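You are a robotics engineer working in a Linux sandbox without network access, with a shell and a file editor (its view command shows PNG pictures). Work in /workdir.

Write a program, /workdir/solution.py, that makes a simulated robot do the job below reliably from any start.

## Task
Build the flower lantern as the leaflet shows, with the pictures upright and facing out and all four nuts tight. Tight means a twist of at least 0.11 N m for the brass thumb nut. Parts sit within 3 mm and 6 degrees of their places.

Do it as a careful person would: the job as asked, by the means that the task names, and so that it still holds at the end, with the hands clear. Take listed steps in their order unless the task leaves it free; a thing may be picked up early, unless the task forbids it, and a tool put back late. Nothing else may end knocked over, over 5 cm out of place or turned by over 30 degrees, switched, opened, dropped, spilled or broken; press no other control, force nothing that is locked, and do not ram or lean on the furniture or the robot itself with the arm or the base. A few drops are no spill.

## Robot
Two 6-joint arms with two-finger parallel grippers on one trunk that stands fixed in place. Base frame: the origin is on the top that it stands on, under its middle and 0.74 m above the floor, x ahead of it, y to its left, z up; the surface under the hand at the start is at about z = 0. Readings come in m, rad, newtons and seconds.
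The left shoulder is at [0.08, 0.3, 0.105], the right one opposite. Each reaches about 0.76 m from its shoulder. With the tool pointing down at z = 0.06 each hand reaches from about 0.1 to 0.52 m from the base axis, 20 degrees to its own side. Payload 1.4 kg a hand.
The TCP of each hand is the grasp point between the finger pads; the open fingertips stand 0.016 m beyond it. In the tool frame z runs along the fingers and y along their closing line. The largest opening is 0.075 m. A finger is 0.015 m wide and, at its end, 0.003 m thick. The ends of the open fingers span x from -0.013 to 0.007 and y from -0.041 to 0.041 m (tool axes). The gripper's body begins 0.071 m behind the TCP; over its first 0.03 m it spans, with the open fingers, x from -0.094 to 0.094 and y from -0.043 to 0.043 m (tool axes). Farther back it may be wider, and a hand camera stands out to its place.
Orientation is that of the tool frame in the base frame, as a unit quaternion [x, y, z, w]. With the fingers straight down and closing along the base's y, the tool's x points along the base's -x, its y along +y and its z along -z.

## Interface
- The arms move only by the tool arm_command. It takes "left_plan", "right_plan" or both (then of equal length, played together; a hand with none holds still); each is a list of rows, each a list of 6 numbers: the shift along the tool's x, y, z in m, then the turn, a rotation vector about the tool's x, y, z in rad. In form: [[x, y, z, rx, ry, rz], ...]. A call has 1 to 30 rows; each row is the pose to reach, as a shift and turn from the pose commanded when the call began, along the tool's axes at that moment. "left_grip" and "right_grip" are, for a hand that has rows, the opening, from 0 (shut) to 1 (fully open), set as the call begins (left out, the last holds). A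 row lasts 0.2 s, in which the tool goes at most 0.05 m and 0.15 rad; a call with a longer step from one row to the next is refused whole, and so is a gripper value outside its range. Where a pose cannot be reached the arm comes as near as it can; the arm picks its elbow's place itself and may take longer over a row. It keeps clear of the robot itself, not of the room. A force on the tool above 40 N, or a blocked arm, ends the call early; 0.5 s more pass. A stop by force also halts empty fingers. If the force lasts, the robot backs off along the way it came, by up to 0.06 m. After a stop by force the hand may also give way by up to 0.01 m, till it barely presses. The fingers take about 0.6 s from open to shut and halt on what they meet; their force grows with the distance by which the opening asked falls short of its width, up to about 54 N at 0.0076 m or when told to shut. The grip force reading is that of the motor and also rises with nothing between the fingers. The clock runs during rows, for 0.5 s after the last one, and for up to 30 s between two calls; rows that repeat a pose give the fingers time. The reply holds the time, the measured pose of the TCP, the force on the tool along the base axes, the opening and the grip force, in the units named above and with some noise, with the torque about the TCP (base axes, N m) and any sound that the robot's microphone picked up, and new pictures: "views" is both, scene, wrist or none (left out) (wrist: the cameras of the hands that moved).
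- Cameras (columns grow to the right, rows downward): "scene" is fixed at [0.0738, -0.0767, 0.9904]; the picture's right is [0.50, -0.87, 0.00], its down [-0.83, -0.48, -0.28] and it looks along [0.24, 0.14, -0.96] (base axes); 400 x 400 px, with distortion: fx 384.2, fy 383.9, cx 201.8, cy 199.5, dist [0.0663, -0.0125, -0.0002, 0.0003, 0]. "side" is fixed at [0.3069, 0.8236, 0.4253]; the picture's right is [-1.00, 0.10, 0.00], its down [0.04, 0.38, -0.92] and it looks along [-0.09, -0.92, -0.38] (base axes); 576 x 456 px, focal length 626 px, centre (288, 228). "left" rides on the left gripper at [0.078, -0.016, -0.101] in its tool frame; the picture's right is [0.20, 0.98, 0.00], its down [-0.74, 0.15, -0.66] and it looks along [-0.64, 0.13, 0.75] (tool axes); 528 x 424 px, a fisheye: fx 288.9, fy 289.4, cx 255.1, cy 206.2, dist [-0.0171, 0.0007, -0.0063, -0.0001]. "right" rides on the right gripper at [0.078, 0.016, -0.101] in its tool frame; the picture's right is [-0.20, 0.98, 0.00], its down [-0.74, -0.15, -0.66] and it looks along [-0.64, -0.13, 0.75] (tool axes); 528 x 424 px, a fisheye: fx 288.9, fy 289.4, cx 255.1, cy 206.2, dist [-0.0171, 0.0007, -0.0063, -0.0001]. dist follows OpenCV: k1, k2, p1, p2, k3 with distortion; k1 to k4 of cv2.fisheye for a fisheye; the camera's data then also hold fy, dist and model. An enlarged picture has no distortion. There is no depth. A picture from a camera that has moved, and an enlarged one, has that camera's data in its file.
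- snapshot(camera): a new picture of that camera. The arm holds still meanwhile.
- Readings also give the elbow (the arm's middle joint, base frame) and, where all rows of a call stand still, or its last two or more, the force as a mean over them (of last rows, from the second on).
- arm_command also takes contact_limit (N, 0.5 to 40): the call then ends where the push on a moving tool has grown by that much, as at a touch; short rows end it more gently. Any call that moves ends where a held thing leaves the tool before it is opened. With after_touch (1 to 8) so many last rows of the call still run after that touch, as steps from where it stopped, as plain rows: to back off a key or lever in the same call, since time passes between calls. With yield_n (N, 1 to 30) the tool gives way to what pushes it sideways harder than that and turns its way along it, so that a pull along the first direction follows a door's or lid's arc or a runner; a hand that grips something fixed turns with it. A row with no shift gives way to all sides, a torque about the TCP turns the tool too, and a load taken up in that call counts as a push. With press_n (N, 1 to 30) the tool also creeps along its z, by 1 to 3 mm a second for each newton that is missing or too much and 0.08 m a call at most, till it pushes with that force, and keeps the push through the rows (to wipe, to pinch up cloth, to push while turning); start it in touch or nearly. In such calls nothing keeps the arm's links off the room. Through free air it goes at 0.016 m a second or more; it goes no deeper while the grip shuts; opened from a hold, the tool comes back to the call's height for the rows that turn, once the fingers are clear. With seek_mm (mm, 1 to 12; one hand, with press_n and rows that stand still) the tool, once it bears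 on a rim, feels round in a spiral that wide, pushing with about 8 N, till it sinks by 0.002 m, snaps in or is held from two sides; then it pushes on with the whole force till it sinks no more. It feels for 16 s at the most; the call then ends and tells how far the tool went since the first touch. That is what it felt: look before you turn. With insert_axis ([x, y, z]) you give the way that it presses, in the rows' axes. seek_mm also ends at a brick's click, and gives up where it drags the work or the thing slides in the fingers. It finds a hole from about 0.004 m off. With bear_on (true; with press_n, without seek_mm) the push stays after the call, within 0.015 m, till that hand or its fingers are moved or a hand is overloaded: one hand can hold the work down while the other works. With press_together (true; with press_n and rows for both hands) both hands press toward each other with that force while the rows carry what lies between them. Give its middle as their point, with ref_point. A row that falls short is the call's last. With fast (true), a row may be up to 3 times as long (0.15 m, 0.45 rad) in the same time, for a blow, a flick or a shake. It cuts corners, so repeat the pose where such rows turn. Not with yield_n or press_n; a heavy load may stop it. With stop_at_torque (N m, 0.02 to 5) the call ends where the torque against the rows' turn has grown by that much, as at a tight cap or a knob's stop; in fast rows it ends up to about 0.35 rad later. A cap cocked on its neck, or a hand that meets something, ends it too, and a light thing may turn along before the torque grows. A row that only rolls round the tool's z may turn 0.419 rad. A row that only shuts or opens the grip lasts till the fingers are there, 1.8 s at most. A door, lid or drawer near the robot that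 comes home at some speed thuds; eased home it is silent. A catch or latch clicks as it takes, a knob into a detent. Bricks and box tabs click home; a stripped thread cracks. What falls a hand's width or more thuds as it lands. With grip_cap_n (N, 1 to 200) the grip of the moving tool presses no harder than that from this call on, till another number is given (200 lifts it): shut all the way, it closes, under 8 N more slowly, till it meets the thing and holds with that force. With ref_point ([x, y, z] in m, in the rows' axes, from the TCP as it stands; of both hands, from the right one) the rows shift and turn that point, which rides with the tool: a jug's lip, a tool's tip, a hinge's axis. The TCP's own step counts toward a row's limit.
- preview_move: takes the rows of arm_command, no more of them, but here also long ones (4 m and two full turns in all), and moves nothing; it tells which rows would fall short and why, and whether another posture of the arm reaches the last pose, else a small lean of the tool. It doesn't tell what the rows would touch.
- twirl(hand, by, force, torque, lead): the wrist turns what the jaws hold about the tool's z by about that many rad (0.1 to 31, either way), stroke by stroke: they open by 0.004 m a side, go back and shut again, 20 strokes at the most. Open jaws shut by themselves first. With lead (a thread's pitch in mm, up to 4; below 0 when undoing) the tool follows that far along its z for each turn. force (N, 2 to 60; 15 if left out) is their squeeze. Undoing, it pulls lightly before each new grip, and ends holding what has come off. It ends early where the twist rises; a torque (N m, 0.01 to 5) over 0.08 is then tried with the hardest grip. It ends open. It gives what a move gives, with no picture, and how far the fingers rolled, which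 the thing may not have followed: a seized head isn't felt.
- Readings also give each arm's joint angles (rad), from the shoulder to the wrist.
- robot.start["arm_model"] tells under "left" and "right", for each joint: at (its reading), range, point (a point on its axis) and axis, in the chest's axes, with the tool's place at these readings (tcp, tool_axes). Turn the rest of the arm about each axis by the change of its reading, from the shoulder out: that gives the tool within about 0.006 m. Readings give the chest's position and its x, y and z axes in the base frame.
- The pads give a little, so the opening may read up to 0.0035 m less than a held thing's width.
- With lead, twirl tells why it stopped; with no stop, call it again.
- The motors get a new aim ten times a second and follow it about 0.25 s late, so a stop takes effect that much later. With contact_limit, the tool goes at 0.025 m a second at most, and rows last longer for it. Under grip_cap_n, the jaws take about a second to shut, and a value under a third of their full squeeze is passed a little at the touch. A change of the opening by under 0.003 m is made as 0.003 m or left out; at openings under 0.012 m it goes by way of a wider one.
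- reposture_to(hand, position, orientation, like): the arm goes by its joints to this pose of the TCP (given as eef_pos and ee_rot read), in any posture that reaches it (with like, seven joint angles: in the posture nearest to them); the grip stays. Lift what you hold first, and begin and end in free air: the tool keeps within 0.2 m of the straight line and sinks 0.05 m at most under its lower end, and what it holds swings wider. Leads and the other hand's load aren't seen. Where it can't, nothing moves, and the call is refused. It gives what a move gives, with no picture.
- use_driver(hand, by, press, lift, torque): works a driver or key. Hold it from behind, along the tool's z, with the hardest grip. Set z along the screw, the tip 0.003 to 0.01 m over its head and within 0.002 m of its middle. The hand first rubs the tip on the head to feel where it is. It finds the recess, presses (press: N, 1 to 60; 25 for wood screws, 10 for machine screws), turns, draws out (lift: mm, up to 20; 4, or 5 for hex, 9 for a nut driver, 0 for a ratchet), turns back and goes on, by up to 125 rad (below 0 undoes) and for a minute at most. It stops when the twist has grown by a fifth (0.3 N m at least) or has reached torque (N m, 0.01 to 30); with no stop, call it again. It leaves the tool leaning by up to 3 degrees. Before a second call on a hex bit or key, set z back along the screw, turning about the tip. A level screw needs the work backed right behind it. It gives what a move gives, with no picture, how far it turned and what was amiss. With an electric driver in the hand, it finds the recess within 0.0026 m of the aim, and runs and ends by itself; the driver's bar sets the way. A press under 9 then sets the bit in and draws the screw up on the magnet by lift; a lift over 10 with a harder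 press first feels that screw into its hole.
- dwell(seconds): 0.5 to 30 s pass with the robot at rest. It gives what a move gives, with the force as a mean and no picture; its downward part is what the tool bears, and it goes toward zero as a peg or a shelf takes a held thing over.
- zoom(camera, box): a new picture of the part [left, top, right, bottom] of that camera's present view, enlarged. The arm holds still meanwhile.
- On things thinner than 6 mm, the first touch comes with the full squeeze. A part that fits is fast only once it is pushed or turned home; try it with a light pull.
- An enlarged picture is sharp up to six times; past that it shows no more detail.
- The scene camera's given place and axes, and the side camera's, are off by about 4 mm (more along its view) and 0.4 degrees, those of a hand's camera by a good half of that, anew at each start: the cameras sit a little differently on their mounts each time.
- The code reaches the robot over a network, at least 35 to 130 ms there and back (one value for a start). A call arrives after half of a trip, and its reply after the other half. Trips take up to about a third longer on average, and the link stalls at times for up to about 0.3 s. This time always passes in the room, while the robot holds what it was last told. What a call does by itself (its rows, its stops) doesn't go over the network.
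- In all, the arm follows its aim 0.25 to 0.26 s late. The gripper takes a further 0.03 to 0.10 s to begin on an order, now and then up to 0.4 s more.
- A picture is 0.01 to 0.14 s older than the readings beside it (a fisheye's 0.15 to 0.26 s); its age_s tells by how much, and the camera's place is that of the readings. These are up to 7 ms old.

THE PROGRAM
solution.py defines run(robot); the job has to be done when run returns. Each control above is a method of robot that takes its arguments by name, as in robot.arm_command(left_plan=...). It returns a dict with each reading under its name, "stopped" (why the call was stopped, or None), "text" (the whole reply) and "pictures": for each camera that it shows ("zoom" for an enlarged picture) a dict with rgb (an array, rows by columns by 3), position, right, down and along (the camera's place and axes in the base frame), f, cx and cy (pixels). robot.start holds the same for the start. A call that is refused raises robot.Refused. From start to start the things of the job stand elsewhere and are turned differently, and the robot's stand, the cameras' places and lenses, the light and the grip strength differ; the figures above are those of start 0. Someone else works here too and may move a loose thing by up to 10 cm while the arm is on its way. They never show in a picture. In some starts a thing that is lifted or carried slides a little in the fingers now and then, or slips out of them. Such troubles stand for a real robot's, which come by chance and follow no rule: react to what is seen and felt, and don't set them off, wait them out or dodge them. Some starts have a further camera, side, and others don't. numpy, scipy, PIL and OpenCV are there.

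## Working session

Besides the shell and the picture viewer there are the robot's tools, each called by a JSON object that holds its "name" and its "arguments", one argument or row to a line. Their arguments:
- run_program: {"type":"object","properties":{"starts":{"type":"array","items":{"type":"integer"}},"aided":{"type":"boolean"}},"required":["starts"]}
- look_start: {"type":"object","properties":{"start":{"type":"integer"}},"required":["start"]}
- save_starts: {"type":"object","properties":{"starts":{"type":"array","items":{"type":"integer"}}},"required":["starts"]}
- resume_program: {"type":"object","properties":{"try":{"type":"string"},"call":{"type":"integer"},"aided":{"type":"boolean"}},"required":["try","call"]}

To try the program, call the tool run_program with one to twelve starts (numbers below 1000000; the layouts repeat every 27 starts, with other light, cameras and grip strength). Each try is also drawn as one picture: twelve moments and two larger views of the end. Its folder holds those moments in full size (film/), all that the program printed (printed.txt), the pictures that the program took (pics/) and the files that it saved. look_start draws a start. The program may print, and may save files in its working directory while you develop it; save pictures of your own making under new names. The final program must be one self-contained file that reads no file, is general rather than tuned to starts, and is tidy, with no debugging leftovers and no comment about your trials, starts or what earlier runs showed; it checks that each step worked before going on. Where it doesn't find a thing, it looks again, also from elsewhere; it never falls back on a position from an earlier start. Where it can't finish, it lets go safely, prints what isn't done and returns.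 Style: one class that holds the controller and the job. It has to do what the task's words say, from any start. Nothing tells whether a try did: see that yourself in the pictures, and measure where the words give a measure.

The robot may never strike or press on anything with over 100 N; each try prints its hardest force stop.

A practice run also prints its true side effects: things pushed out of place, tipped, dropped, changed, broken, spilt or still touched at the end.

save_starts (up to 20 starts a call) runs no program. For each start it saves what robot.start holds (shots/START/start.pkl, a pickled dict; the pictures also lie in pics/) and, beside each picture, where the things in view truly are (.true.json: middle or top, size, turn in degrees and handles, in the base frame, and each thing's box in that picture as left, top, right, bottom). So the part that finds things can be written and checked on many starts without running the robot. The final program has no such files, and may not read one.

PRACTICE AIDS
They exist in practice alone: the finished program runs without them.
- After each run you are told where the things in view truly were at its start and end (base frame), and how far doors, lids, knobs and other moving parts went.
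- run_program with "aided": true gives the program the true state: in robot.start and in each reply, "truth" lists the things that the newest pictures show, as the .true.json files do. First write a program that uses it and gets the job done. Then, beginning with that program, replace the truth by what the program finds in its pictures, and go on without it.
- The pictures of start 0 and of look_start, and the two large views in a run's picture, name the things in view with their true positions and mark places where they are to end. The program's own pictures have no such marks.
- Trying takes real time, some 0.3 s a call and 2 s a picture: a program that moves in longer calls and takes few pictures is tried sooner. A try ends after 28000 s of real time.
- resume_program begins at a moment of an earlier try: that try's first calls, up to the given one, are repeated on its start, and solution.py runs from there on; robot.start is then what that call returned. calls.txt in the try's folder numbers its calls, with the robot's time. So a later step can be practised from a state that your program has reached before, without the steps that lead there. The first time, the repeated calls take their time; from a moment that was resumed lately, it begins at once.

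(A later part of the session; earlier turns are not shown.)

```bash
cd /workdir/dev; ls; wc -l p[0-9]_*.py; cat mk.sh; cat p0_head.py
```

```text
a.txt
b.txt
bak
bak2
bak3
bak4
bak5
bak6
basic.py
cal.pkl
cal.py
cal2.py
dbg.py
dm.py
e1.py
e10.py
e11.py
e12.py
e13.py
e14.py
e15.py
e16.py
e17.py
e18.py
e19.py
e2.py
e20.py
e3.py
e4.py
e5.py
e6.py
e7.py
e8.py
e9.py
ed.py
kin.py
m0.txt
m1.txt
m2.txt
mk.sh
mock.py
mont.py
o0.txt
o1.txt
off.py
p0_head.py
p1_arm.py
p2_see.py
p3_look.py
p4_plan.py
p5_job.py
p6_find.py
p7_top.py
pic.py
show.py
slides.py
sv.py
t1.py
t10.py
t11.py
t12.py
t13.py
t14.py
t15.py
t16.py
t17.py
t18.py
t19.py
t2.py
t20.py
t21.py
t22.py
t23.py
t24.py
t25.py
t26.py
t27.py
t28.py
t29.py
t3.py
t30.py
t31.py
t32.py
t33.py
t34.py
t35.py
t36.py
t37.py
t38.py
t4.py
t40.py
t41.py
t42.py
t43.py
t44.py
t5.py
t50.py
t51.py
t52.py
t53.py
t54.py
t6.py
t7.py
t8.py
t9.py
truth.py
vis0.py
vis1.py
x1.py
x10.py
x11.py
x12.py
x13.py
x14.py
x2.py
x3.py
x4.py
x5.py
x6.py
x7.py
x8.py
x9.py
xh.py
   451 p0_head.py
   274 p1_arm.py
   247 p2_see.py
   134 p3_look.py
   297 p4_plan.py
   449 p5_job.py
   224 p6_find.py
   130 p7_top.py
  2206 total
#!/bin/bash
cd /workdir/dev; cat p[0-9]_*.py truth.py dbg.py $@ > ../solution.py
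python3 -m py_compile ../solution.py
"""Builds the flower lantern: candle, posts, panels, top frame, nuts, roof.

The arms' readings are degrees off, so each hand camera is located on the grid of the cutting mat, and an
error model of each arm is learnt from that as the job goes on. Parts are located by fitting their edges in
enlarged pictures. All poses are 4 x 4 matrices in the base frame; a part's origin is the middle of its foot.
"""
import collections
import contextlib
import functools
import itertools
import time
from types import SimpleNamespace as Record

import cv2
import numpy as np
from scipy import ndimage
from scipy.sparse.csgraph import dijkstra
from scipy.spatial import ConvexHull, KDTree
from scipy.spatial.transform import Rotation

MM, DEG = 1e-3, np.pi / 180
X, Y, Z = np.eye(3)
HANDS = {"left": 1.0, "right": -1.0}

# The arm: shoulder, link lengths, joint ranges, and the gripper's offset from its roll axis.
FOOT, SHOULDER = np.array([0.06, 0.3, 0.105]), 0.02
UPPER, FORE, BEND = 0.264, np.hypot(0.245, 0.06), np.arctan2(0.06, 0.245)
WRIST, TOOL = 0.074, np.array([0.044, 0.0, 0.1662])
Q_MIN = np.array([-2.583, -1.5359, 0.48, -1.5359, 0.0349, -2.0595])
Q_MAX = np.array([3.019, 2.0595, 3.0543, 1.5359, 3.1067, 2.0595])
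OVERTRAVEL = 2 * DEG
LEVERS = np.array([0.45, 0.45, 0.35, 0.25, 0.2, 0.13])
FULL_OPENING, FINGER_END, ROOM = 0.075, 0.016, 0.012
STEEP = 35  # degrees of lean beyond which the hand's camera hardly sees what is under the fingers
STICTION, BACKLASH = np.array([4.0, 3.5, 4.0, 5.0, 4.0, 4.0]) * 1e-3, 0.05 * DEG
STIFFNESS, DRAG_TORQUES = np.array([80.0, 80.0, 75.0, 12.0, 7.0, 5.0]), np.array([3.5, 3.0, 3.0, 1.8, 1.3, 0.7])

# The left hand's camera and motors in its tool frame, and how far they stay from the axes of the arm's first links.
HAND_BALLS = (((0.087, -0.018, -0.112, 1), 0.072), ((-0.025, 0, -0.12, 1), 0.137))

# An arm's error model, with the expected size of each term: the pose of its foot, each joint's offset, gain,
# backlash and passing play, the sag of the three pitch joints, and the pose of its camera on the mount.
FOOT_ERROR, OFFSET, GAIN, LASH, PLAY, SAG, MOUNT = [slice(a, b) for a, b in itertools.pairwise((0, 6, 12, 18, 24, 30, 33, 39))]
ERROR_SIZES = np.repeat([9 * MM, 0.8 * DEG, 1.8 * DEG, 0.007, 0.08 * DEG, 0.06 * DEG, 0.02, 2.5 * MM, 0.3 * DEG],
                        [3, 3, 6, 6, 6, 6, 3, 3, 3])
PARKED = np.array([-1.2, -0.15, 1.35, 1.45, np.pi / 2, 0.0])
Q_USUAL = np.array([0.0, 0.1, 1.5, 1.2, 1.57, 0.0])

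# The mat, and the lines of its grid that are printed half a millimetre off the pitch.
MAT_HALF, MAT_TOP, PITCH = np.array([0.14, 0.31]), 0.009, 0.02
LEAFLET_GAP, LEAFLET_LEAN, CLUTTER = 0.015, 30 * DEG, 0.08
ODD_LINES = ([-1, 6], [-14, -13, -1, 1, 3, 8, 13, 14])

# The kit.
BASE, PLATE, POCKET, POCKET_FLOOR, RECESS, RECESS_FLOOR = 0.13, 0.0219, 0.0192, 0.016, 0.0201, 0.0165
SPAN, ROD, THREAD, ROD_TOP = 0.09, 0.00235, 0.118, 0.135
POST, POST_H, GROOVE, CORE, BORE = 0.018, 0.102, 0.0044, 0.01, 0.003
PANEL, PANEL_T, PANEL_H, STAND_H = 0.079, 0.003, 0.095, 0.014
SLOT_PLAY, RACKS = 3 * DEG, {f"panel leaning by {lean} degrees in its stand": lean * DEG for lean in (-3, 3, -4.5, 4.5, -6, 6)}
FRAME, FRAME_T, WINDOW, HOLE = 0.1201, 0.0079, 0.056, 0.00315
NUT, NUT_H, NUT_FLAT, NUT_CH, NUT_BORE, COLLAR, COLLAR_H = 0.0091, 0.014, 0.00795, 0.013, 0.0028, 0.0055, 0.004
NUT_MIDDLE, NUT_START, THREAD_PITCH = 0.0084, 0.005, 0.0008
CANDLE, CANDLE_H, FLAME = 0.0191, 0.0412, np.outer(np.linspace(0.045, 0.055, 6), Z)
ROOF, LIP, LIP_H, EAVES, DOME, KNOB, KNOB_FOOT, ROOF_H = 0.066, 0.054, 0.007, 0.0098, 0.031, 0.009, 0.0287, 0.0407


def turn(vector):
    return cv2.Rodrigues(np.array(vector, float))[0]


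def pose(position=(0, 0, 0), rotation=None):
    matrix = np.eye(4)
    matrix[:3, 3] = position
    if rotation is not None:
        matrix[:3, :3] = turn(rotation) if np.ndim(rotation) == 1 else rotation
    return matrix


def spin(axis, angles):
    """Turns about the x, y or z axis (0, 1, 2), one for each angle."""
    i, j = (axis + 1) % 3, (axis + 2) % 3
    matrix = np.tile(np.eye(4), (*np.shape(angles), 1, 1))
    matrix[..., i, i] = matrix[..., j, j] = np.cos(angles)
    matrix[..., j, i], matrix[..., i, j] = np.sin(angles), -np.sin(angles)
    return matrix


def leaning(position, heading, lean):
    """The tool with its fingers down, leaning toward a heading; its camera is then behind it."""
    return pose(position) @ spin(2, heading) @ spin(1, np.pi - lean)


def inverse(a):
    return np.linalg.inv(a)


def place(a, points):
    return np.asarray(points, float) @ a[:3, :3].T + a[:3, 3]


def nudge(a, step):
    """Shifts a pose and turns it about its own origin, both along the base axes."""
    return pose(a[:3, 3] + step[:3], turn(step[3:]) @ a[:3, :3])


def gap(a, b):
    """The step that nudges pose a onto pose b."""
    return np.r_[b[:3, 3] - a[:3, 3], Rotation.from_matrix(b[:3, :3] @ a[:3, :3].T).as_rotvec()]


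def line(a, b, shift=0.01, angle=0.1):
    """The poses on the straight way from a to b, a left out, at most a shift and an angle apart."""
    step = gap(a, b)
    count = int(max(np.linalg.norm(step[:3]) / shift, np.linalg.norm(step[3:]) / angle)) + 1
    return np.array([nudge(a, step * (i + 1) / count) for i in range(count)])


def unit(v):
    return v / (np.linalg.norm(v, axis=-1, keepdims=True) + 1e-12)


def wrap(angle, period=2 * np.pi):
    return (angle + period / 2) % period - period / 2


def yaw_of(a):
    return np.arctan2(a[1, 0] - a[0, 1], a[0, 0] + a[1, 1])


def tilt_of(a):
    return np.arccos(np.clip(a[2, 2], -1, 1))


def level(a):
    return pose(a[:3, 3], Z * yaw_of(a))


def spread(shift, angle, axes=None):
    """The covariance of a pose from standard deviations along and about the given axes."""
    axes = np.kron(np.eye(2), np.eye(3) if axes is None else axes[:3, :3])
    return axes @ np.diag(np.r_[np.ones(3) * shift, np.ones(3) * angle] ** 2) @ axes.T


def flat(shift, angle):
    """The covariance of the pose of something that stands level at a known height."""
    return spread([shift, shift, 0.15 * MM], [0.06 * DEG, 0.06 * DEG, angle])


def carried(cov, arm):
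    """The covariance of a pose that rides, at the end of a lever arm, on a pose with the given covariance."""
    lever = np.eye(6)
    lever[:3, 3:] = np.cross(arm, np.eye(3))
    return lever @ cov @ lever.T


def square(side, at=(0, 0), other=None):
    return np.array([[1, 1], [-1, 1], [-1, -1], [1, -1]]) * [side / 2, (other or side) / 2] + at


def circle(radius, at=(0, 0), count=24):
    angles = np.arange(count) * 2 * np.pi / count
    return np.c_[np.cos(angles), np.sin(angles)] * radius + at


def prism(polygon, z0, z1):
    return np.array([[*corner, z] for corner in polygon for z in (z0, z1)])


def solid(corners):
    """The planes of the convex hull of some corners."""
    return np.unique(ConvexHull(corners).equations.round(6), axis=0)


def dots(corners, spacing=0.005):
    """Points all over the convex hull of some corners."""
    points = []
    for a, b, c in corners[ConvexHull(corners).simplices]:
        a, b, c = min((a, b, c), (b, c, a), (c, a, b), key=lambda t: np.linalg.norm(t[1] - t[2]))
        u, v = [np.linspace(0, 1, int(np.linalg.norm(d) / spacing * 2) + 2) for d in (b - a, c - b)]
        points.append((a + u[:, None, None] * (b - a + v[:, None] * (c - b))).reshape(-1, 3))
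    points = np.concatenate(points)
    points = points[np.argsort(-np.linalg.norm(points - corners.mean(0), axis=1))]
    return points[np.unique(np.round(points / spacing), axis=0, return_index=True)[1]]


def body(bodies, **more):
    """A rigid body made of convex solids, each given by its corners."""
    return Record(corners=np.concatenate(bodies), solids=[solid(corners) for corners in bodies],
                  dots=np.concatenate([dots(corners) for corners in bodies]), **more)


def edge(a, b, face_a, face_b, rounding=0.0, spacing=0.004):
    """Samples of an edge between two faces: point, tangent, both normals and the rounding radius."""
    a, b = np.array(a, float), np.array(b, float)
    count = int(np.linalg.norm(b - a) / spacing + 0.37) + 1
    return [np.r_[a + (b - a) * (i + 0.5) / count, unit(b - a), face_a, face_b, rounding] for i in range(count)]


def rim(polygon, z, face=Z, wall=True, rounding=0.0, spacing=0.004):
    """The edges between a level face and a wall; where one of them is left out, they show with the other."""
    rows = []
    for a, b in zip(polygon, np.roll(polygon, -1, axis=0)):
        side = unit(np.cross([*(b - a), 0], Z))
        rows += edge([*a, z], [*b, z], side if face is None else face, side if wall else face, rounding, spacing)
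    return rows


def block(polygon, z0, z1, rounding=0.0, spacing=0.004):
    """All edges of an upright prism."""
    rows = rim(polygon, z1, Z, True, rounding, spacing) + rim(polygon, z0, -Z, True, rounding, spacing)
    for a, b, c in zip(np.roll(polygon, 1, axis=0), polygon, np.roll(polygon, -1, axis=0)):
        sides = unit(np.cross([[*(b - a), 0], [*(c - b), 0]], Z))
        rows += edge([*b, z0], [*b, z1], *sides, rounding, spacing)
    return rows


def barrel(radius, z0, z1, at=(0, 0), spacing=0.004):
    """The two outlines of an upright cylinder: its axis, rounded by its radius."""
    return [row for side in (1, -1) for row in edge([*at, z0], [*at, z1], 0 * Z, side * Z, radius, spacing)]


def kit_shapes():
    """For each kind of part: its edge samples and the convex solids that it fills."""
    rods = square(SPAN)
    base = block(square(BASE), 0, PLATE, 0.4 * MM, 0.008) + rim(circle(RECESS), PLATE, wall=False, spacing=1)
    for at in rods:
        base += rim(square(POCKET, at), PLATE, wall=False, spacing=0.006)
        base += barrel(ROD, THREAD + MM, ROD_TOP - 2 * MM, at, 0.002) + barrel(ROD, PLATE + 0.01, THREAD, at, 0.012)
        base += rim(circle(ROD - MM, at, 8), ROD_TOP, wall=False)

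    post = rim(circle(BORE, count=12), POST_H, wall=False)
    far, near, core = POST / 2, GROOVE / 2, CORE / 2
    for quarter in range(4):
        r = turn(Z * quarter * np.pi / 2)
        u, v = r[:, 0], r[:, 1]
        post += edge(far * (u + v), far * (u + v) + POST_H * Z, u, v, 0.5 * MM, 0.006)
        for side in (v, -v):
            lip, corner = far * u + near * side, far * (u + side)
            post += edge(lip, lip + POST_H * Z, u, u, 0.0, 0.01)
            post += edge(lip, corner, u, -Z, 0.5 * MM, 0.002)
            post += edge(lip + POST_H * Z, corner + POST_H * Z, u, Z, 0.5 * MM, 0.002)
            post += edge(lip + POST_H * Z, core * u + near * side + POST_H * Z, Z, Z, 0.0, 0.003)
        post += edge(core * u - near * v + POST_H * Z, core * u + near * v + POST_H * Z, Z, Z, 0.0, 0.003)

    frame = block(square(FRAME), 0, FRAME_T, 0.4 * MM, 0.006) + rim(square(WINDOW), FRAME_T, wall=False, spacing=0.006)
    for at in rods:
        frame += rim(circle(HOLE, at, 12), FRAME_T, wall=False)
    arm, width = (FRAME + WINDOW) / 4, (FRAME - WINDOW) / 2
    bars = [square(width, (s * arm, 0), FRAME) for s in (1, -1)] + [square(FRAME, (0, s * arm), width) for s in (1, -1)]

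    nut = rim(circle(NUT_FLAT), NUT_H, wall=False) + rim(circle(NUT_BORE, count=16), NUT_H, wall=False)
    nut += rim(circle(NUT - 0.1 * MM), NUT_CH, None) + rim(circle(NUT), COLLAR_H, -Z)
    nut += barrel(NUT + 0.1 * MM, COLLAR_H, NUT_CH, spacing=0.0015)
    nut += rim(circle(NUT_BORE, count=16), 0, -Z, wall=False) + rim(circle(COLLAR), 0, -Z) + rim(circle(COLLAR), 3 * MM, None)
    nut += barrel(COLLAR, 0, 3 * MM, spacing=0.001)

    candle = rim(circle(CANDLE, count=32), CANDLE_H, rounding=1.5 * MM) + rim(circle(CANDLE, count=32), 0, -Z, rounding=MM)
    candle += barrel(CANDLE, 0.003, CANDLE_H - 0.003, spacing=0.003)

    roof = rim(square(ROOF), EAVES, rounding=0.4 * MM) + rim(square(ROOF), LIP_H, -Z, rounding=0.4 * MM)
    roof += rim(circle(KNOB), ROOF_H, rounding=1.8 * MM) + barrel(KNOB, KNOB_FOOT + MM, ROOF_H - 2 * MM, spacing=0.0015)
    roof += rim(circle(KNOB), KNOB_FOOT, -Z, rounding=0.3 * MM) + rim(circle(DOME, count=32), EAVES, wall=False, spacing=1)

    sheet = square(PANEL, other=PANEL_T)
    panel = block(sheet, 0, PANEL_H, 0.2 * MM)
    for end, (z, face) in itertools.product((1, -1), ((0, -Z), (PANEL_H, Z))):
        panel += edge([end * PANEL / 2, -MM, z], [end * PANEL / 2, MM, z], end * X, face, 0.2 * MM, 0.14 * MM)
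    parts = dict(
        base=(base, [prism(square(BASE), 0, PLATE)] + [prism(circle(ROD, at, 6), PLATE, ROD_TOP) for at in rods]),
        post=(post, [prism(square(POST), 0, POST_H)]),
        panel=(panel, [prism(sheet, 0, PANEL_H)]),
        frame=(frame, [prism(bar, 0, FRAME_T) for bar in bars]),
        nut=(nut, [prism(circle(NUT, count=12), COLLAR_H, NUT_H), prism(circle(COLLAR, count=8), 0, COLLAR_H)]),
        candle=(candle, [prism(circle(CANDLE, count=10), 0, CANDLE_H), prism(square(0.008), CANDLE_H, 0.061)]),
        roof=(roof, [np.r_[prism(square(ROOF), LIP_H, EAVES), prism(square(LIP), 0, MM), prism(square(0.02), 0.02, 0.023)],
                     prism(circle(KNOB, count=8), 0.023, ROOF_H)]))
    stand = square(0.09, other=0.022)
    parts["stand"] = (block(stand, 0, STAND_H), [prism(stand, 0, STAND_H)])
    for name, lean in RACKS.items():
        rows, play = np.array([row for row in panel if row[2] > STAND_H + MM]), np.sign(lean) * SLOT_PLAY
        tilt = spin(0, play) @ pose(Z * STAND_H, X * (lean - play)) @ pose(-Z * STAND_H)
        rows[:, :12] = np.c_[place(tilt, rows[:, :3]), rows[:, 3:12] @ np.kron(np.eye(3), tilt[:3, :3].T)]
        parts[name] = (parts["stand"][0] + list(rows), parts["stand"][1] + [place(tilt, prism(sheet, 0, PANEL_H))])
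    parts["peg"] = (barrel(0.002, 0, 0.01), [prism(circle(0.003, count=4), 0, 0.012)])
    rails = [square(0.008, (s * SPAN / 2, 0), 0.14) for s in (1, -1)]
    parts["rails"] = (rim(rails[0], 0.009) + rim(rails[1], 0.009), [prism(rail, 0, 0.0085) for rail in rails])
    return {kind: body(bodies, edges=np.array(rows)) for kind, (rows, bodies) in parts.items()}


@functools.lru_cache(maxsize=None)
def gripper_shape(side, opening_mm):
    """The hand in its tool frame: the fingers' ends, their roots, rail, motors, camera and strut."""
    def slab(x0, x1, y0, y1, z):
        return [[x, y, z] for x in (x0, x1) for y in (y0, y1)]

    half, eye = opening_mm / 2, -18 * side
    ends = [slab(-5.5, 7, s * half, s * (half + 2.5), 16) + slab(-33, 7, s * half, s * (half + 6.5), -12) for s in (1, -1)]
    roots = [end[4:] + slab(-96, 8, s * (half + 1), s * (half + 24), -50) + slab(-96, 8, s * half, s * (half + 25), -69)
             for s, end in zip((1, -1), ends)]
    rest = [slab(-97, 8, -38, 38, -58) + slab(-97, 8, -43, 43, -72) + slab(-97, 8, -43, 43, -86),
            np.r_[prism(circle(31, (-44, 0), 8), -140, -86), slab(-93, -70, -25, 25, -108)],
            prism(circle(88, (-44, 0), 8), -230, -136),
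            slab(70, 104, eye - 15, eye + 15, -112) + slab(86, 90, eye - 15, eye + 15, -129) + slab(84, 94, eye - 15, eye + 15, -95),
            slab(-14, -13, -6, 6, -117) + slab(-14, -13, -6, 6, -127) + slab(75, 76, eye - 5, eye + 5, -108) + slab(75, 76, eye - 5, eye + 5, -118)]
    bodies = [np.array(corners) * MM for corners in ends + roots + rest]
    return Record(corners=np.concatenate(bodies), solids=[solid(corners) for corners in bodies])


SHAPES = kit_shapes()
MAT_SPOTS = np.array([[x, y, 0] for x in np.arange(-0.13, 0.135, 0.02) for y in np.arange(-0.29, 0.295, 0.02)])
TABLE_SPOTS = np.array([[x, y, 0] for x in np.arange(-0.35, 0.155, 0.02) for y in np.arange(-0.47, 0.475, 0.02)])
MAT_EDGES = np.array(rim(square(2 * MAT_HALF[0], other=2 * MAT_HALF[1]), 0, None, spacing=0.008))
SIDE_SPOTS = np.array([[x, side * y, z] for x in np.arange(-0.35, 0.155, 0.02) for y in np.arange(0.375, 0.66, 0.02)
                       for side in (1, -1) for z in (0.02, 0.05, CLUTTER)])
POLE = dots(np.r_[prism(circle(0.05, (-0.005, 0), 8), 0, 0.05), prism(circle(0.03, (-0.08, 0), 8), 0.35, 0.4)], 0.015)
PARKED_ARM = dots(np.r_[prism(circle(0.06, (0.065, 0.31), 8), 0, 0.1), prism(circle(0.06, (0.055, 0.28), 8), 0.32, 0.43)], 0.02)


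# The parts that can be stood up again: the height of their middle, and how far from it along their axis they are
# taken, how high the fingertips stay, and by how much they are then turned; a squat part falls the last degrees.
TIPPING = dict(candle=Record(middle=CANDLE_H / 2, along=0.0, tips=0.01, angle=79 * DEG),
               post=Record(middle=POST_H / 2, along=0.025, tips=0.002, angle=90 * DEG),
               nut=Record(middle=NUT_MIDDLE, along=0.0, tips=0.002, angle=79 * DEG))


def resting(kind, tilt):
    """A part's pose when it is tilted about its y axis and rests on the level z = 0, its middle over the origin."""
    at = spin(1, tilt) @ pose(-Z * TIPPING[kind].middle)
    return pose(-Z * place(at, SHAPES[kind].corners)[:, 2].min()) @ at


def grasp(spot, heading, lean, lowest):
    """The tool's pose that pinches over a spot, with the lowest corner of its fingertips at a given height."""
    tool = leaning([*spot, 0], heading, lean) @ pose([0.001, 0, -0.011])
    return pose(Z * (lowest - place(tool, [[0.007, 0, FINGER_END], [-0.0055, 0, FINGER_END]])[:, 2].min())) @ tool


def centred(in_hand, planned):
    """A thing's pose in the tool frame once the fingers have centred it and squared it up."""
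    pivot = pose(Z * 0.005)
    return pivot @ nudge(np.eye(4), gap(np.eye(4), inverse(pivot) @ in_hand @ planned @ pivot) * [1, 0, 1, 0, 1, 0]) @ inverse(planned @ pivot)


def handling(width, force, symmetry, rise, gates, play, spots, headings, leans, best_lean, tips, rest=0.0, room=ROOM, aside=0.0, spare=0.0):
    """How a kind of part is held and put in place.

    symmetry: how many turns leave it looking the same; rise: how far the fingers must rise to be clear of it;
    gates: the heights over its seat at which it enters something; play: how far off it may be there;
    rest: how high over its seat it comes to rest by itself; room: how much wider the fingers open to take it;
    aside, spare: how far beside and above its way in it waits, clear of what it would hit if it had slid in the fingers.
    """
    options = list(itertools.product(spots, headings, leans, tips))
    return Record(width=width, force=force, turns=spin(2, np.arange(symmetry) * 2 * np.pi / symmetry),
                  rise=rise, gates=gates, play=play, drop=gates[0] + 0.012, rest=rest, gape=width + room, aside=aside, spare=spare,
                  grasps=np.array([grasp(spot, heading * DEG, lean * DEG, tip) for spot, heading, lean, tip in options]),
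                  costs=np.array([abs(lean - best_lean) / 20 + (lean > STEEP) + 0.3 * (spots.index(spot) > 0) + 0.3 * tips.index(tip)
                                  for spot, _, lean, tip in options]))


COUNTS = dict(base=1, candle=1, post=4, panel=4, frame=1, nut=4, roof=1)
MIDDLE, BAR = [(0, 0)], (FRAME + WINDOW) / 4
HANDLING = dict(
    candle=handling(2 * CANDLE, 20, 24, 0.05, [PLATE - RECESS_FLOOR], MM, MIDDLE, [0], range(-20, 50, 5), 15, [0.022, 0.03]),
    post=handling(POST, 30, 4, 0.052, [ROD_TOP - POCKET_FLOOR, PLATE - POCKET_FLOOR], MM, MIDDLE, [0], range(5, 60, 5), 15, [0.06, 0.072], spare=0.014),
    panel=handling(PANEL_T, 40, 1, 0.04, [POCKET_FLOOR + POST_H - PLATE], 0.6 * MM,
                   MIDDLE + [(0.012, 0), (-0.012, 0)], [0, 180], range(-45, 60, 5), 15, [0.072, 0.06], room=0.027, aside=0.0125, spare=0.014),
    frame=handling((FRAME - WINDOW) / 2, 50, 4, 0.03, [ROD_TOP - POCKET_FLOOR - POST_H], MM,
                   [(0, BAR)], [0, 180], range(0, 45, 5), 5, [-0.004, 0.001]),
    nut=handling(2 * NUT, 25, 24, 0.03, [ROD_TOP - POCKET_FLOOR - POST_H - FRAME_T], 0.6 * MM,
                  MIDDLE, [0], range(-20, 50, 5), 10, [0.003], NUT_START),
    roof=handling(2 * KNOB, 40, 4, 0.03, [LIP_H], MM, MIDDLE, range(0, 90, 15), range(-20, 45, 5), 10, [0.027]))


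# A panel's four poses that fill the same space, and the frames of the edges that it can stand on, its foot first.
FLIPS = np.array([pose(Z * PANEL_H / 2, axis * np.pi) @ pose(-Z * PANEL_H / 2) for axis in (0 * X, X, Y, Z)])
FOOTINGS = [Record(frame=pose(Z * PANEL_H / 2, Y * quarters * np.pi / 2) @ pose(-Z * height / 2), width=width, height=height)
            for quarters, width, height in ((0, PANEL, PANEL_H), (1, PANEL_H, PANEL), (-1, PANEL_H, PANEL), (2, PANEL, PANEL_H))]

# The tool's poses with the fingertips at points of a panel's edges; how wide the fingers are open to slide along it.
EDGE_SPOTS = np.array([footing.frame @ leaning([share * footing.width, 0, footing.height], heading * DEG, 0)
                       for footing, heading, share in itertools.product(FOOTINGS, (0, 180), (0, 0.2, -0.2, 0.37, -0.37))])
CAGE_GAPE, SLIDE_GAPE, SCOOP_FORCE = 0.012, 0.03, 12


def sign(layers, period, rest=np.eye(4), least=0.15):
    """What gives a thing away in one of its resting poses: its materials at some heights, and the turn that repeats it."""
    return Record(layers=layers, period=period, rest=rest, least=least)


# Colours as logarithms of their ratios to the mat's green: red over green, green over blue, and weighted brightness.
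TINTS = dict(mat=(0, 0, 0), table=(0.38, -0.19, 0.07), slate=(0.39, -0.2, -0.07), cream=(0.43, 0.0, 0.07),
             beech=(0.58, 0.19, -0.01), walnut=(0.71, 0.07, -0.02), brass=(0.55, 0.6, -0.03),
             red=(1.15, -0.3, 0), blue=(0.45, -0.6, 0))
SIGNS = dict(
    base=[sign({0.02: "walnut"}, 90, least=0.03)],
    post=[sign(dict.fromkeys((0.025, 0.055, 0.085), "beech"), 1), sign({0.01: "beech"}, 180, resting("post", np.pi / 2), 0.25)],
    panel=[sign(dict.fromkeys((0.03, 0.06, 0.09), "cream"), 180)],
    frame=[sign({0.013: "walnut"}, 90, pose(Z * 0.009)), sign({0.005: "walnut"}, 90)],
    candle=[sign({0.012: "cream", 0.032: "cream"}, 1)],
    roof=[sign({0.008: "slate", 0.036: "brass"}, 90)],
    nut=[sign({0.008: "brass"}, 1)])
RAILS = sign({0.005: "beech"}, 180, least=0.002)

# The shares of a thing's edges that have to be met for it to be still there, to be located, and to be beyond doubt.
GLIMPSED, SEEN, SURE = 0.33, 0.45, 0.6

# An arm is known after so many views of the grid.
ANCHORS = 7

# The lantern is moved for a part that would cost more to fit, and for nuts that are far from both arms' feet.
AWKWARD, EASY_REACH = dict(panel=2.9, nut=4.3), 0.32

# So many steps may be spent on getting one more part in place.
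ATTEMPTS = 12

# A nut is tight from 0.11 N m. The twist felt at the wrist also holds the friction of wrist and thread.
# Where something slips before it is surely enough, it has to be firm over so many steps of five degrees.
TWIST_SEATED, TWIST_FIRM, TWIST_ENOUGH, FIRM_STEPS = 0.075, 0.15, 0.235, 8
PRESSES = (9, 9, 11, 7, 13, 9)
STROKE_STEPS = np.array([0.075, 0.075, 0.1, 0.14, 0.14, 0.39])


class Trouble(Exception):
    """A step that did not work out, and the thing, if any, that has to be searched for."""

    def __init__(self, what, lost=None):
        super().__init__(what)
        self.lost = lost


class LanternBuilder:
    """The controller of both arms, and the job."""

    def __init__(self, robot):
        self.robot, self.rng = robot, np.random.default_rng(0)
        self.failures = (Trouble, robot.Refused, ValueError)  # a fit or a search may have nothing to go on
        self.things = [Record(kind=kind, shape=SHAPES[kind], pose=np.eye(4), state="lost", home=None, seat=None, tight=False, firm_steps=0)
                       for kind, count in COUNTS.items() for _ in range(count)]
        self.mat, self.base = None, self.things[0]
        self.views, self.unseen, self.ceiling = [], None, np.zeros((0, 3))
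        self.working, self.stopped, self.steered = None, False, False
        self.arms = {}
        for name, side in HANDS.items():
            lens = self.make_view(name, robot.start["pictures"][name])
            self.arms[name] = Record(name=name, side=side, lens=lens, q=None, lash=np.zeros(6), bias=np.zeros(6),
                                     error=np.zeros(len(ERROR_SIZES)), cov=np.diag(ERROR_SIZES ** 2),
                                     goal=PARKED, shunned=[], anchors=0, looks=0, green=None, held=None, in_hand=None, in_eye=None, width=FULL_OPENING)
        self.take_readings(robot.start)
        for arm in self.arms.values():
            arm.command, arm.mount = arm.read, inverse(arm.read) @ arm.lens.read
```

```bash
cd /workdir/dev; cat p6_find.py
```

```text
    # ------------------------------------------------------------------ finding the mat and the parts

    def place_mat(self, views):
        """Puts the mat where green ends along the most of its outline. Returns the share of the outline that is seen."""
        step, best = 0.004, 0.0
        cells = np.stack(np.meshgrid(np.arange(-0.1, 0.9, step), np.arange(-1, 1, step), [MAT_TOP], indexing="ij"), -1)[:, :, 0]
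        green = np.max([self.paint(view, self.is_green(view.rgb), cells) for view in views], axis=0)
        offsets = np.moveaxis(np.mgrid[-90:91, -90:91], 0, -1) * step
        for yaw in np.arange(-30, 30.1, 0.5) * DEG:
            outside = (abs(offsets @ turn(Z * yaw)[:2, :2]) - MAT_HALF).max(-1) / 0.012
            kernel = -outside * np.exp(-outside ** 2)
            score = cv2.filter2D(green, -1, kernel / kernel[kernel > 0].sum(), borderType=cv2.BORDER_CONSTANT)
            if score.max() > best:
                best, self.mat = score.max(), pose(cells.reshape(-1, 3)[score.argmax()], Z * yaw)
        return best

    def paint(self, view, mask, points):
        """A mask's values where a view shows some points; zero outside the picture."""
        return self.sample(np.pad(mask.astype(np.float32), 1), self.project(view, points) + 1)

    def find_mat(self):
        """Clears both hands away and finds the mat, in pictures from before and after that."""
        def picture(camera):
            return self.make_view(camera, self.robot.snapshot(camera=camera)["pictures"][camera])

        fixed, riding = [self.make_view("scene", self.robot.start["pictures"]["scene"])], []
        for arm in self.arms.values():
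            self.rise(arm)
            riding.append(picture(arm.name))
            self.follow(arm, [PARKED])
        fixed.append(picture("scene"))
        if self.place_mat(fixed) < 0.4 and self.place_mat(fixed + riding) < 0.25:
            raise Trouble("the mat is not in sight")

    def keep(self, view, green):
        """Keeps a picture for the search, its pixels labelled by the material whose colour is the nearest."""
        r, g, b = np.moveaxis(np.log((view.rgb + 4) / (green + 4)), -1, 0)
        tints = np.dstack([r - g, g - b, (r + g + b) / 20])[:, :, None]
        view.labels = np.argmin(((tints - np.array(list(TINTS.values()), np.float32)) ** 2).sum(-1), -1).astype(np.int8)
        view.open = np.ones(view.labels.shape, bool)
        self.mask(view, view.hand + self.blockers(*self.placed() * (self.base.state == "lost")))
        self.views.append(view)

    def mask(self, view, blockers):
        """Marks the pixels of a kept picture that some solids account for."""
        pixels = (np.mgrid[:132, :132].T.reshape(-1, 2) + 0.5) * view.size / 132 - 0.5
        covered = self.hidden(view.pose[:3, 3], place(view.pose, self.rays(view, pixels)),
                              [(at, planes, margin + 1.5 * MM) for at, planes, margin in blockers])
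        view.open &= cv2.resize(covered.reshape(132, 132).astype(np.uint8), view.size, interpolation=cv2.INTER_NEAREST) == 0

    def votes(self, view, materials, points, among=True):
        """For some points: whether a kept picture shows them in the colour of some materials, and whether at all."""
        coloured = np.isin(view.labels, [list(TINTS).index(material) for material in materials])
        return np.array([self.paint(view, mask & among, points) for mask in (coloured, view.labels >= 0)])

    def candidates(self, kind, signs):
        """The poses at which a kind's shape fits the space that has its colour in the kept pictures, the best first."""
        step, low, high, found = 0.004, TABLE_SPOTS.min(0), TABLE_SPOTS.max(0), []
        cells = place(self.mat, np.moveaxis(np.mgrid[low[0]:high[0]:step, low[1]:high[1]:step, :1], 0, -1)[:, :, 0])
        cells[..., 2] = self.floor(cells)
        offsets = np.moveaxis(np.mgrid[-24:25, -24:25, :1], 0, -1).reshape(-1, 3) * step
        for sign in signs:
            rests = spin(2, np.arange(0, sign.period, 6) * DEG) @ sign.rest
            scores = np.zeros((len(rests), *cells.shape[:2]))
            for height, material in sign.layers.items():
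                hits, seen = sum(self.votes(view, [material], cells + Z * height, view.open) for view in self.views)
                share = (hits - 0.3 * seen) / (seen + 1) / len(sign.layers)
                for rest, score in zip(rests, scores):
                    local = np.c_[place(inverse(rest), offsets + Z * height), np.ones(len(offsets))].T
                    outside = np.min([(planes @ local).max(0) for planes in SHAPES[kind].solids], axis=0).reshape(49, 49)
                    inner, ring = outside < step / 2, (outside > step) & (outside < 3.5 * step)
                    score += cv2.filter2D(share, -1, inner / inner.sum(), borderType=cv2.BORDER_CONSTANT)
                    score -= 0.7 * cv2.filter2D(np.maximum(share, 0), -1, ring / ring.sum(), borderType=cv2.BORDER_CONSTANT)
            best = scores.max(0)
            found += [(best[i, j], pose(cells[i, j], Z * yaw_of(self.mat)) @ rests[scores[:, i, j].argmax()])
                      for i, j in np.argwhere((best == ndimage.maximum_filter(best, 9)) & (best > sign.least))]
        return [at for _, at in sorted(found, key=lambda entry: -entry[0])]

    def tally(self, thing, view, materials, points):
        """How many of some points of a thing a kept picture shows in the colour of some materials, and how many at all."""
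        points = place(thing.pose, points)
        covered = self.hidden(view.pose[:3, 3], points, self.blockers(thing) + view.hand)
        return self.votes(view, materials, points)[:, 0] @ ~covered

    def best_views(self, thing):
        """Up to four kept pictures that show much of a thing in its colour."""
        points, materials = SHAPES[thing.kind].dots, SIGNS[thing.kind][0].layers.values()
        hits, seen = np.array([self.tally(thing, view, materials, points[::len(points) // 200 + 1]) for view in self.views]).T
        sizes = hits * (hits > 0.4 * seen) / [np.linalg.norm((view.pose - thing.pose)[:3, 3]) for view in self.views]
        return [self.views[i] for i in np.argsort(-sizes)[:4] if sizes[i] > 0.25 * sizes.max()]

    def put(self, thing, at):
        """Notes a thing's pose; the lantern's parts ride on its base."""
        thing.pose = at
        for part in self.placed() if thing is self.base else []:
            part.pose = at @ part.on_base

    def confirm(self, thing, guesses):
        """Whether colours and edges in at least two kept pictures bear out one of some guesses, which lie close together."""
        before = thing.pose
        self.put(thing, guesses[0][1])
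        views = self.best_views(thing)
        if len(views) > 1 and self.relocate(thing, views, guesses) and len(self.best_views(thing)) > 1 and all(
                np.linalg.norm((other.pose - thing.pose)[:3, 3]) > 0.015 for other in self.loose(thing.kind)):
            return True
        self.put(thing, before)
        return False

    def holder(self, kind, at):
        """Notes a stand, a peg or the rails, unless they are known."""
        if all(thing.kind != kind or np.linalg.norm((thing.pose - at)[:3, 3]) > 0.03 for thing in self.things):
            self.things.append(Record(kind=kind, shape=SHAPES[kind], pose=at, state="fixed"))

    def flowers(self, panel):
        """How much the kept pictures speak for flowers on the upper half of a panel's front, and for a blank back."""
        face, front = self.rng.uniform([-0.03, 0, 0.04], [0.03, 0, 0.085], (300, 3)), 0.0
        for view in self.views:
            flowers, seen = self.tally(panel, view, ["brass", "red", "blue"], face)
            facing = unit(place(panel.pose, Z * PANEL_H / 2) - view.pose[:3, 3]) @ panel.pose[:3, 1]
            front += (flowers - 0.015 * seen) * np.sign(facing) * (abs(facing) > 0.45)
        return front

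    def face_panel(self, panel):
        """Turns the pose of a panel in its stand round if its picture is on the other face. Returns whether the kept pictures tell."""
        front = self.flowers(panel)
        return front > 10 or front < -10 and self.relocate(panel, self.best_views(panel), self.guesses("panel", panel.pose @ spin(2, np.pi)))

    def plates(self, view):
        """The poses at which a panel would look like a smooth four-cornered patch of a kept picture, each with its misfit."""
        model, plates = np.c_[square(PANEL, other=PANEL_H), np.zeros(4)], []
        slope = np.hypot(*[ndimage.gaussian_filter(np.log(view.rgb.sum(-1) + 30), 0.7, order) for order in ((0, 1), (1, 0))])
        for limit in (0.006, 0.009, 0.013, 0.02, 0.03):
            smooth = cv2.morphologyEx((slope < limit).astype(np.uint8), cv2.MORPH_OPEN, np.ones((3, 3), np.uint8))
            for hull in map(cv2.convexHull, cv2.findContours(smooth, cv2.RETR_LIST, cv2.CHAIN_APPROX_SIMPLE)[0]):
                size = cv2.arcLength(hull, True)
                corners = cv2.approxPolyDP(hull, 0.03 * size, True)[:, 0]
                for first in range(2 * (len(corners) == 4 and cv2.contourArea(hull) > 1000)):
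                    rays = (np.roll(corners + 4 * unit(corners - corners.mean(0)), first, axis=0) - view.c) / view.f
                    _, turns, shifts, misses = cv2.solvePnPGeneric(model, rays, np.eye(3), None, flags=cv2.SOLVEPNP_IPPE)
                    for turned, shift, miss in zip(turns, shifts, np.ravel(misses) * view.f[0] / size):
                        at = view.pose @ pose(shift[:, 0], turned[:, 0])
                        if miss < 0.008 and -0.025 < place(at, model)[:, 2].min() < 0.04:
                            plates.append(Record(miss=miss, view=view, pose=at @ spin(0, -np.pi / 2) @ pose(-Z * PANEL_H / 2)))
        return plates

    def detect_fallen(self, panel):
        """Looks for a panel that has left its stand in the kept pictures; unless they show its top, it has turned the least way."""
        last, panel.shape, middle = panel.pose, SHAPES["panel"], Z * PANEL_H / 2
        others = [place(other.pose, middle) for other in self.things if other.kind == "panel" and other.state != "lost"]
        for plate in sorted((plate for view in self.views[-2:] for plate in self.plates(view)), key=lambda plate: plate.miss):
            at = place(plate.pose, middle)
            if place(inverse(self.mat), at)[0] > MAT_HALF[0] + LEAFLET_GAP or any(np.linalg.norm(at - other) < 0.02 for other in others):
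                continue
            sight = np.r_[0.03 * (at - plate.view.pose[:3, 3]), 0, 0, 0]
            doubt = carried(spread(0.002, 4 * DEG), plate.pose[:3, 3] - at) + np.outer(sight, sight)
            fit = self.fit(panel, [plate.view], plate.pose, doubt)
            if fit.share < SURE:
                continue
            fit = self.fit(panel, self.views, fit.pose, doubt / 9)
            if fit.share > SEEN and fit.share * fit.count > 110:
                scores = [self.flowers(panel) - 6 * np.linalg.norm(gap(last, panel.pose)[3:]) for panel.pose in fit.pose @ FLIPS]
                panel.pose, panel.state = fit.pose @ FLIPS[np.argmax(scores)], "fallen"
                return

    def adopt(self, thing):
        """Notes a thing that has been found on the table, with what it stands in or lies on."""
        thing.state, thing.seat = "loose", None
        for view in self.views:
            self.mask(view, [(thing.pose, planes, 0.5 * MM) for planes in thing.shape.solids])
        if thing.kind == "post" and tilt_of(thing.pose) < 30 * DEG:
            self.holder("peg", thing.pose)
        if thing.kind == "frame" and all(other.kind != "rails" for other in self.things):
            rails = [at for at in self.candidates("rails", [RAILS]) if np.linalg.norm((at - thing.pose)[:2, 3]) < 0.12]
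            if rails:
                self.holder("rails", rails[0])

    def detect(self, kind):
        """Looks for the lost things of a kind in the kept pictures: where they were being put, and on the table."""
        if len(self.views) < 2 or not self.lost(kind):
            return
        for thing in self.lost(kind):
            vacant = thing.seat is not None and any(np.allclose(seat[:3, 3], thing.seat[:3, 3]) for seat in self.free_seats(kind))
            if vacant and self.base.state != "lost":
                seated = self.base.pose @ pose(Z * HANDLING[kind].rest) @ thing.seat
                if self.confirm(thing, [(SHAPES[kind], seated, spread([0.5 * MM, 0.5 * MM, 2 * MM], DEG))]):
                    thing.state, thing.on_base = "placed", inverse(self.base.pose) @ thing.pose
        signs = SIGNS[kind][:1 if self.lost("panel") else None]  # an unknown stand looks like a lying post
        places = self.candidates(kind, signs)[:len(self.lost(kind)) + 4]
        if kind == "base" and self.placed():
            last = yaw_of(self.base.pose)
            places = [pose(at[:3, 3], Z * (last + wrap(yaw_of(at) - last, np.pi / 2))) for at in [self.base.pose] + places]
        for at in places:
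            for thing in self.lost(kind)[:1]:
                if self.confirm(thing, self.guesses(kind, at)) and (kind != "panel" or self.face_panel(thing)):
                    self.adopt(thing)
        for thing in self.lost(kind) * (kind == "panel"):
            if thing.home is not None:
                self.detect_fallen(thing)

    def lost(self, kind=None):
        return [thing for thing in self.things if thing.state == "lost" and kind in (None, thing.kind)]

    def clutter(self):
        """Points on whatever may stand to the left and right of the mat, where none of the kit's parts is."""
        spots = place(self.mat, SIDE_SPOTS) - Z * MAT_TOP
        return spots[KDTree([thing.pose[:2, 3] for thing in self.things]).query(spots[:, :2])[0] > 0.045 + 0.8 * spots[:, 2]]

    def survey(self):
        """Looks round the table till all lost things are found, first near where they were; the hands stay above them."""
        spots, beyond = place(self.mat, TABLE_SPOTS), np.maximum(abs(TABLE_SPOTS[:, :2]) - MAT_HALF, 0)
        self.views, self.unseen = [], np.exp(-np.linalg.norm(beyond, axis=1) / 0.1) * (spots[:, 0] > 0)
        if self.working:
            self.rise(self.working)
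            self.unseen += 10 * np.exp(-(KDTree([thing.pose[:2, 3] for thing in self.lost()]).query(spots[:, :2])[0] / 0.1) ** 2)
        try:
            for _ in range(10):
                if self.lost():
                    self.ceiling = np.r_[self.clutter(), spots + Z * max(thing.shape.corners[:, 2].max() for thing in self.lost())]
                    self.explore()
                    for kind in SIGNS:
                        self.detect(kind)
        finally:
            self.views, self.ceiling = [], self.clutter()
```

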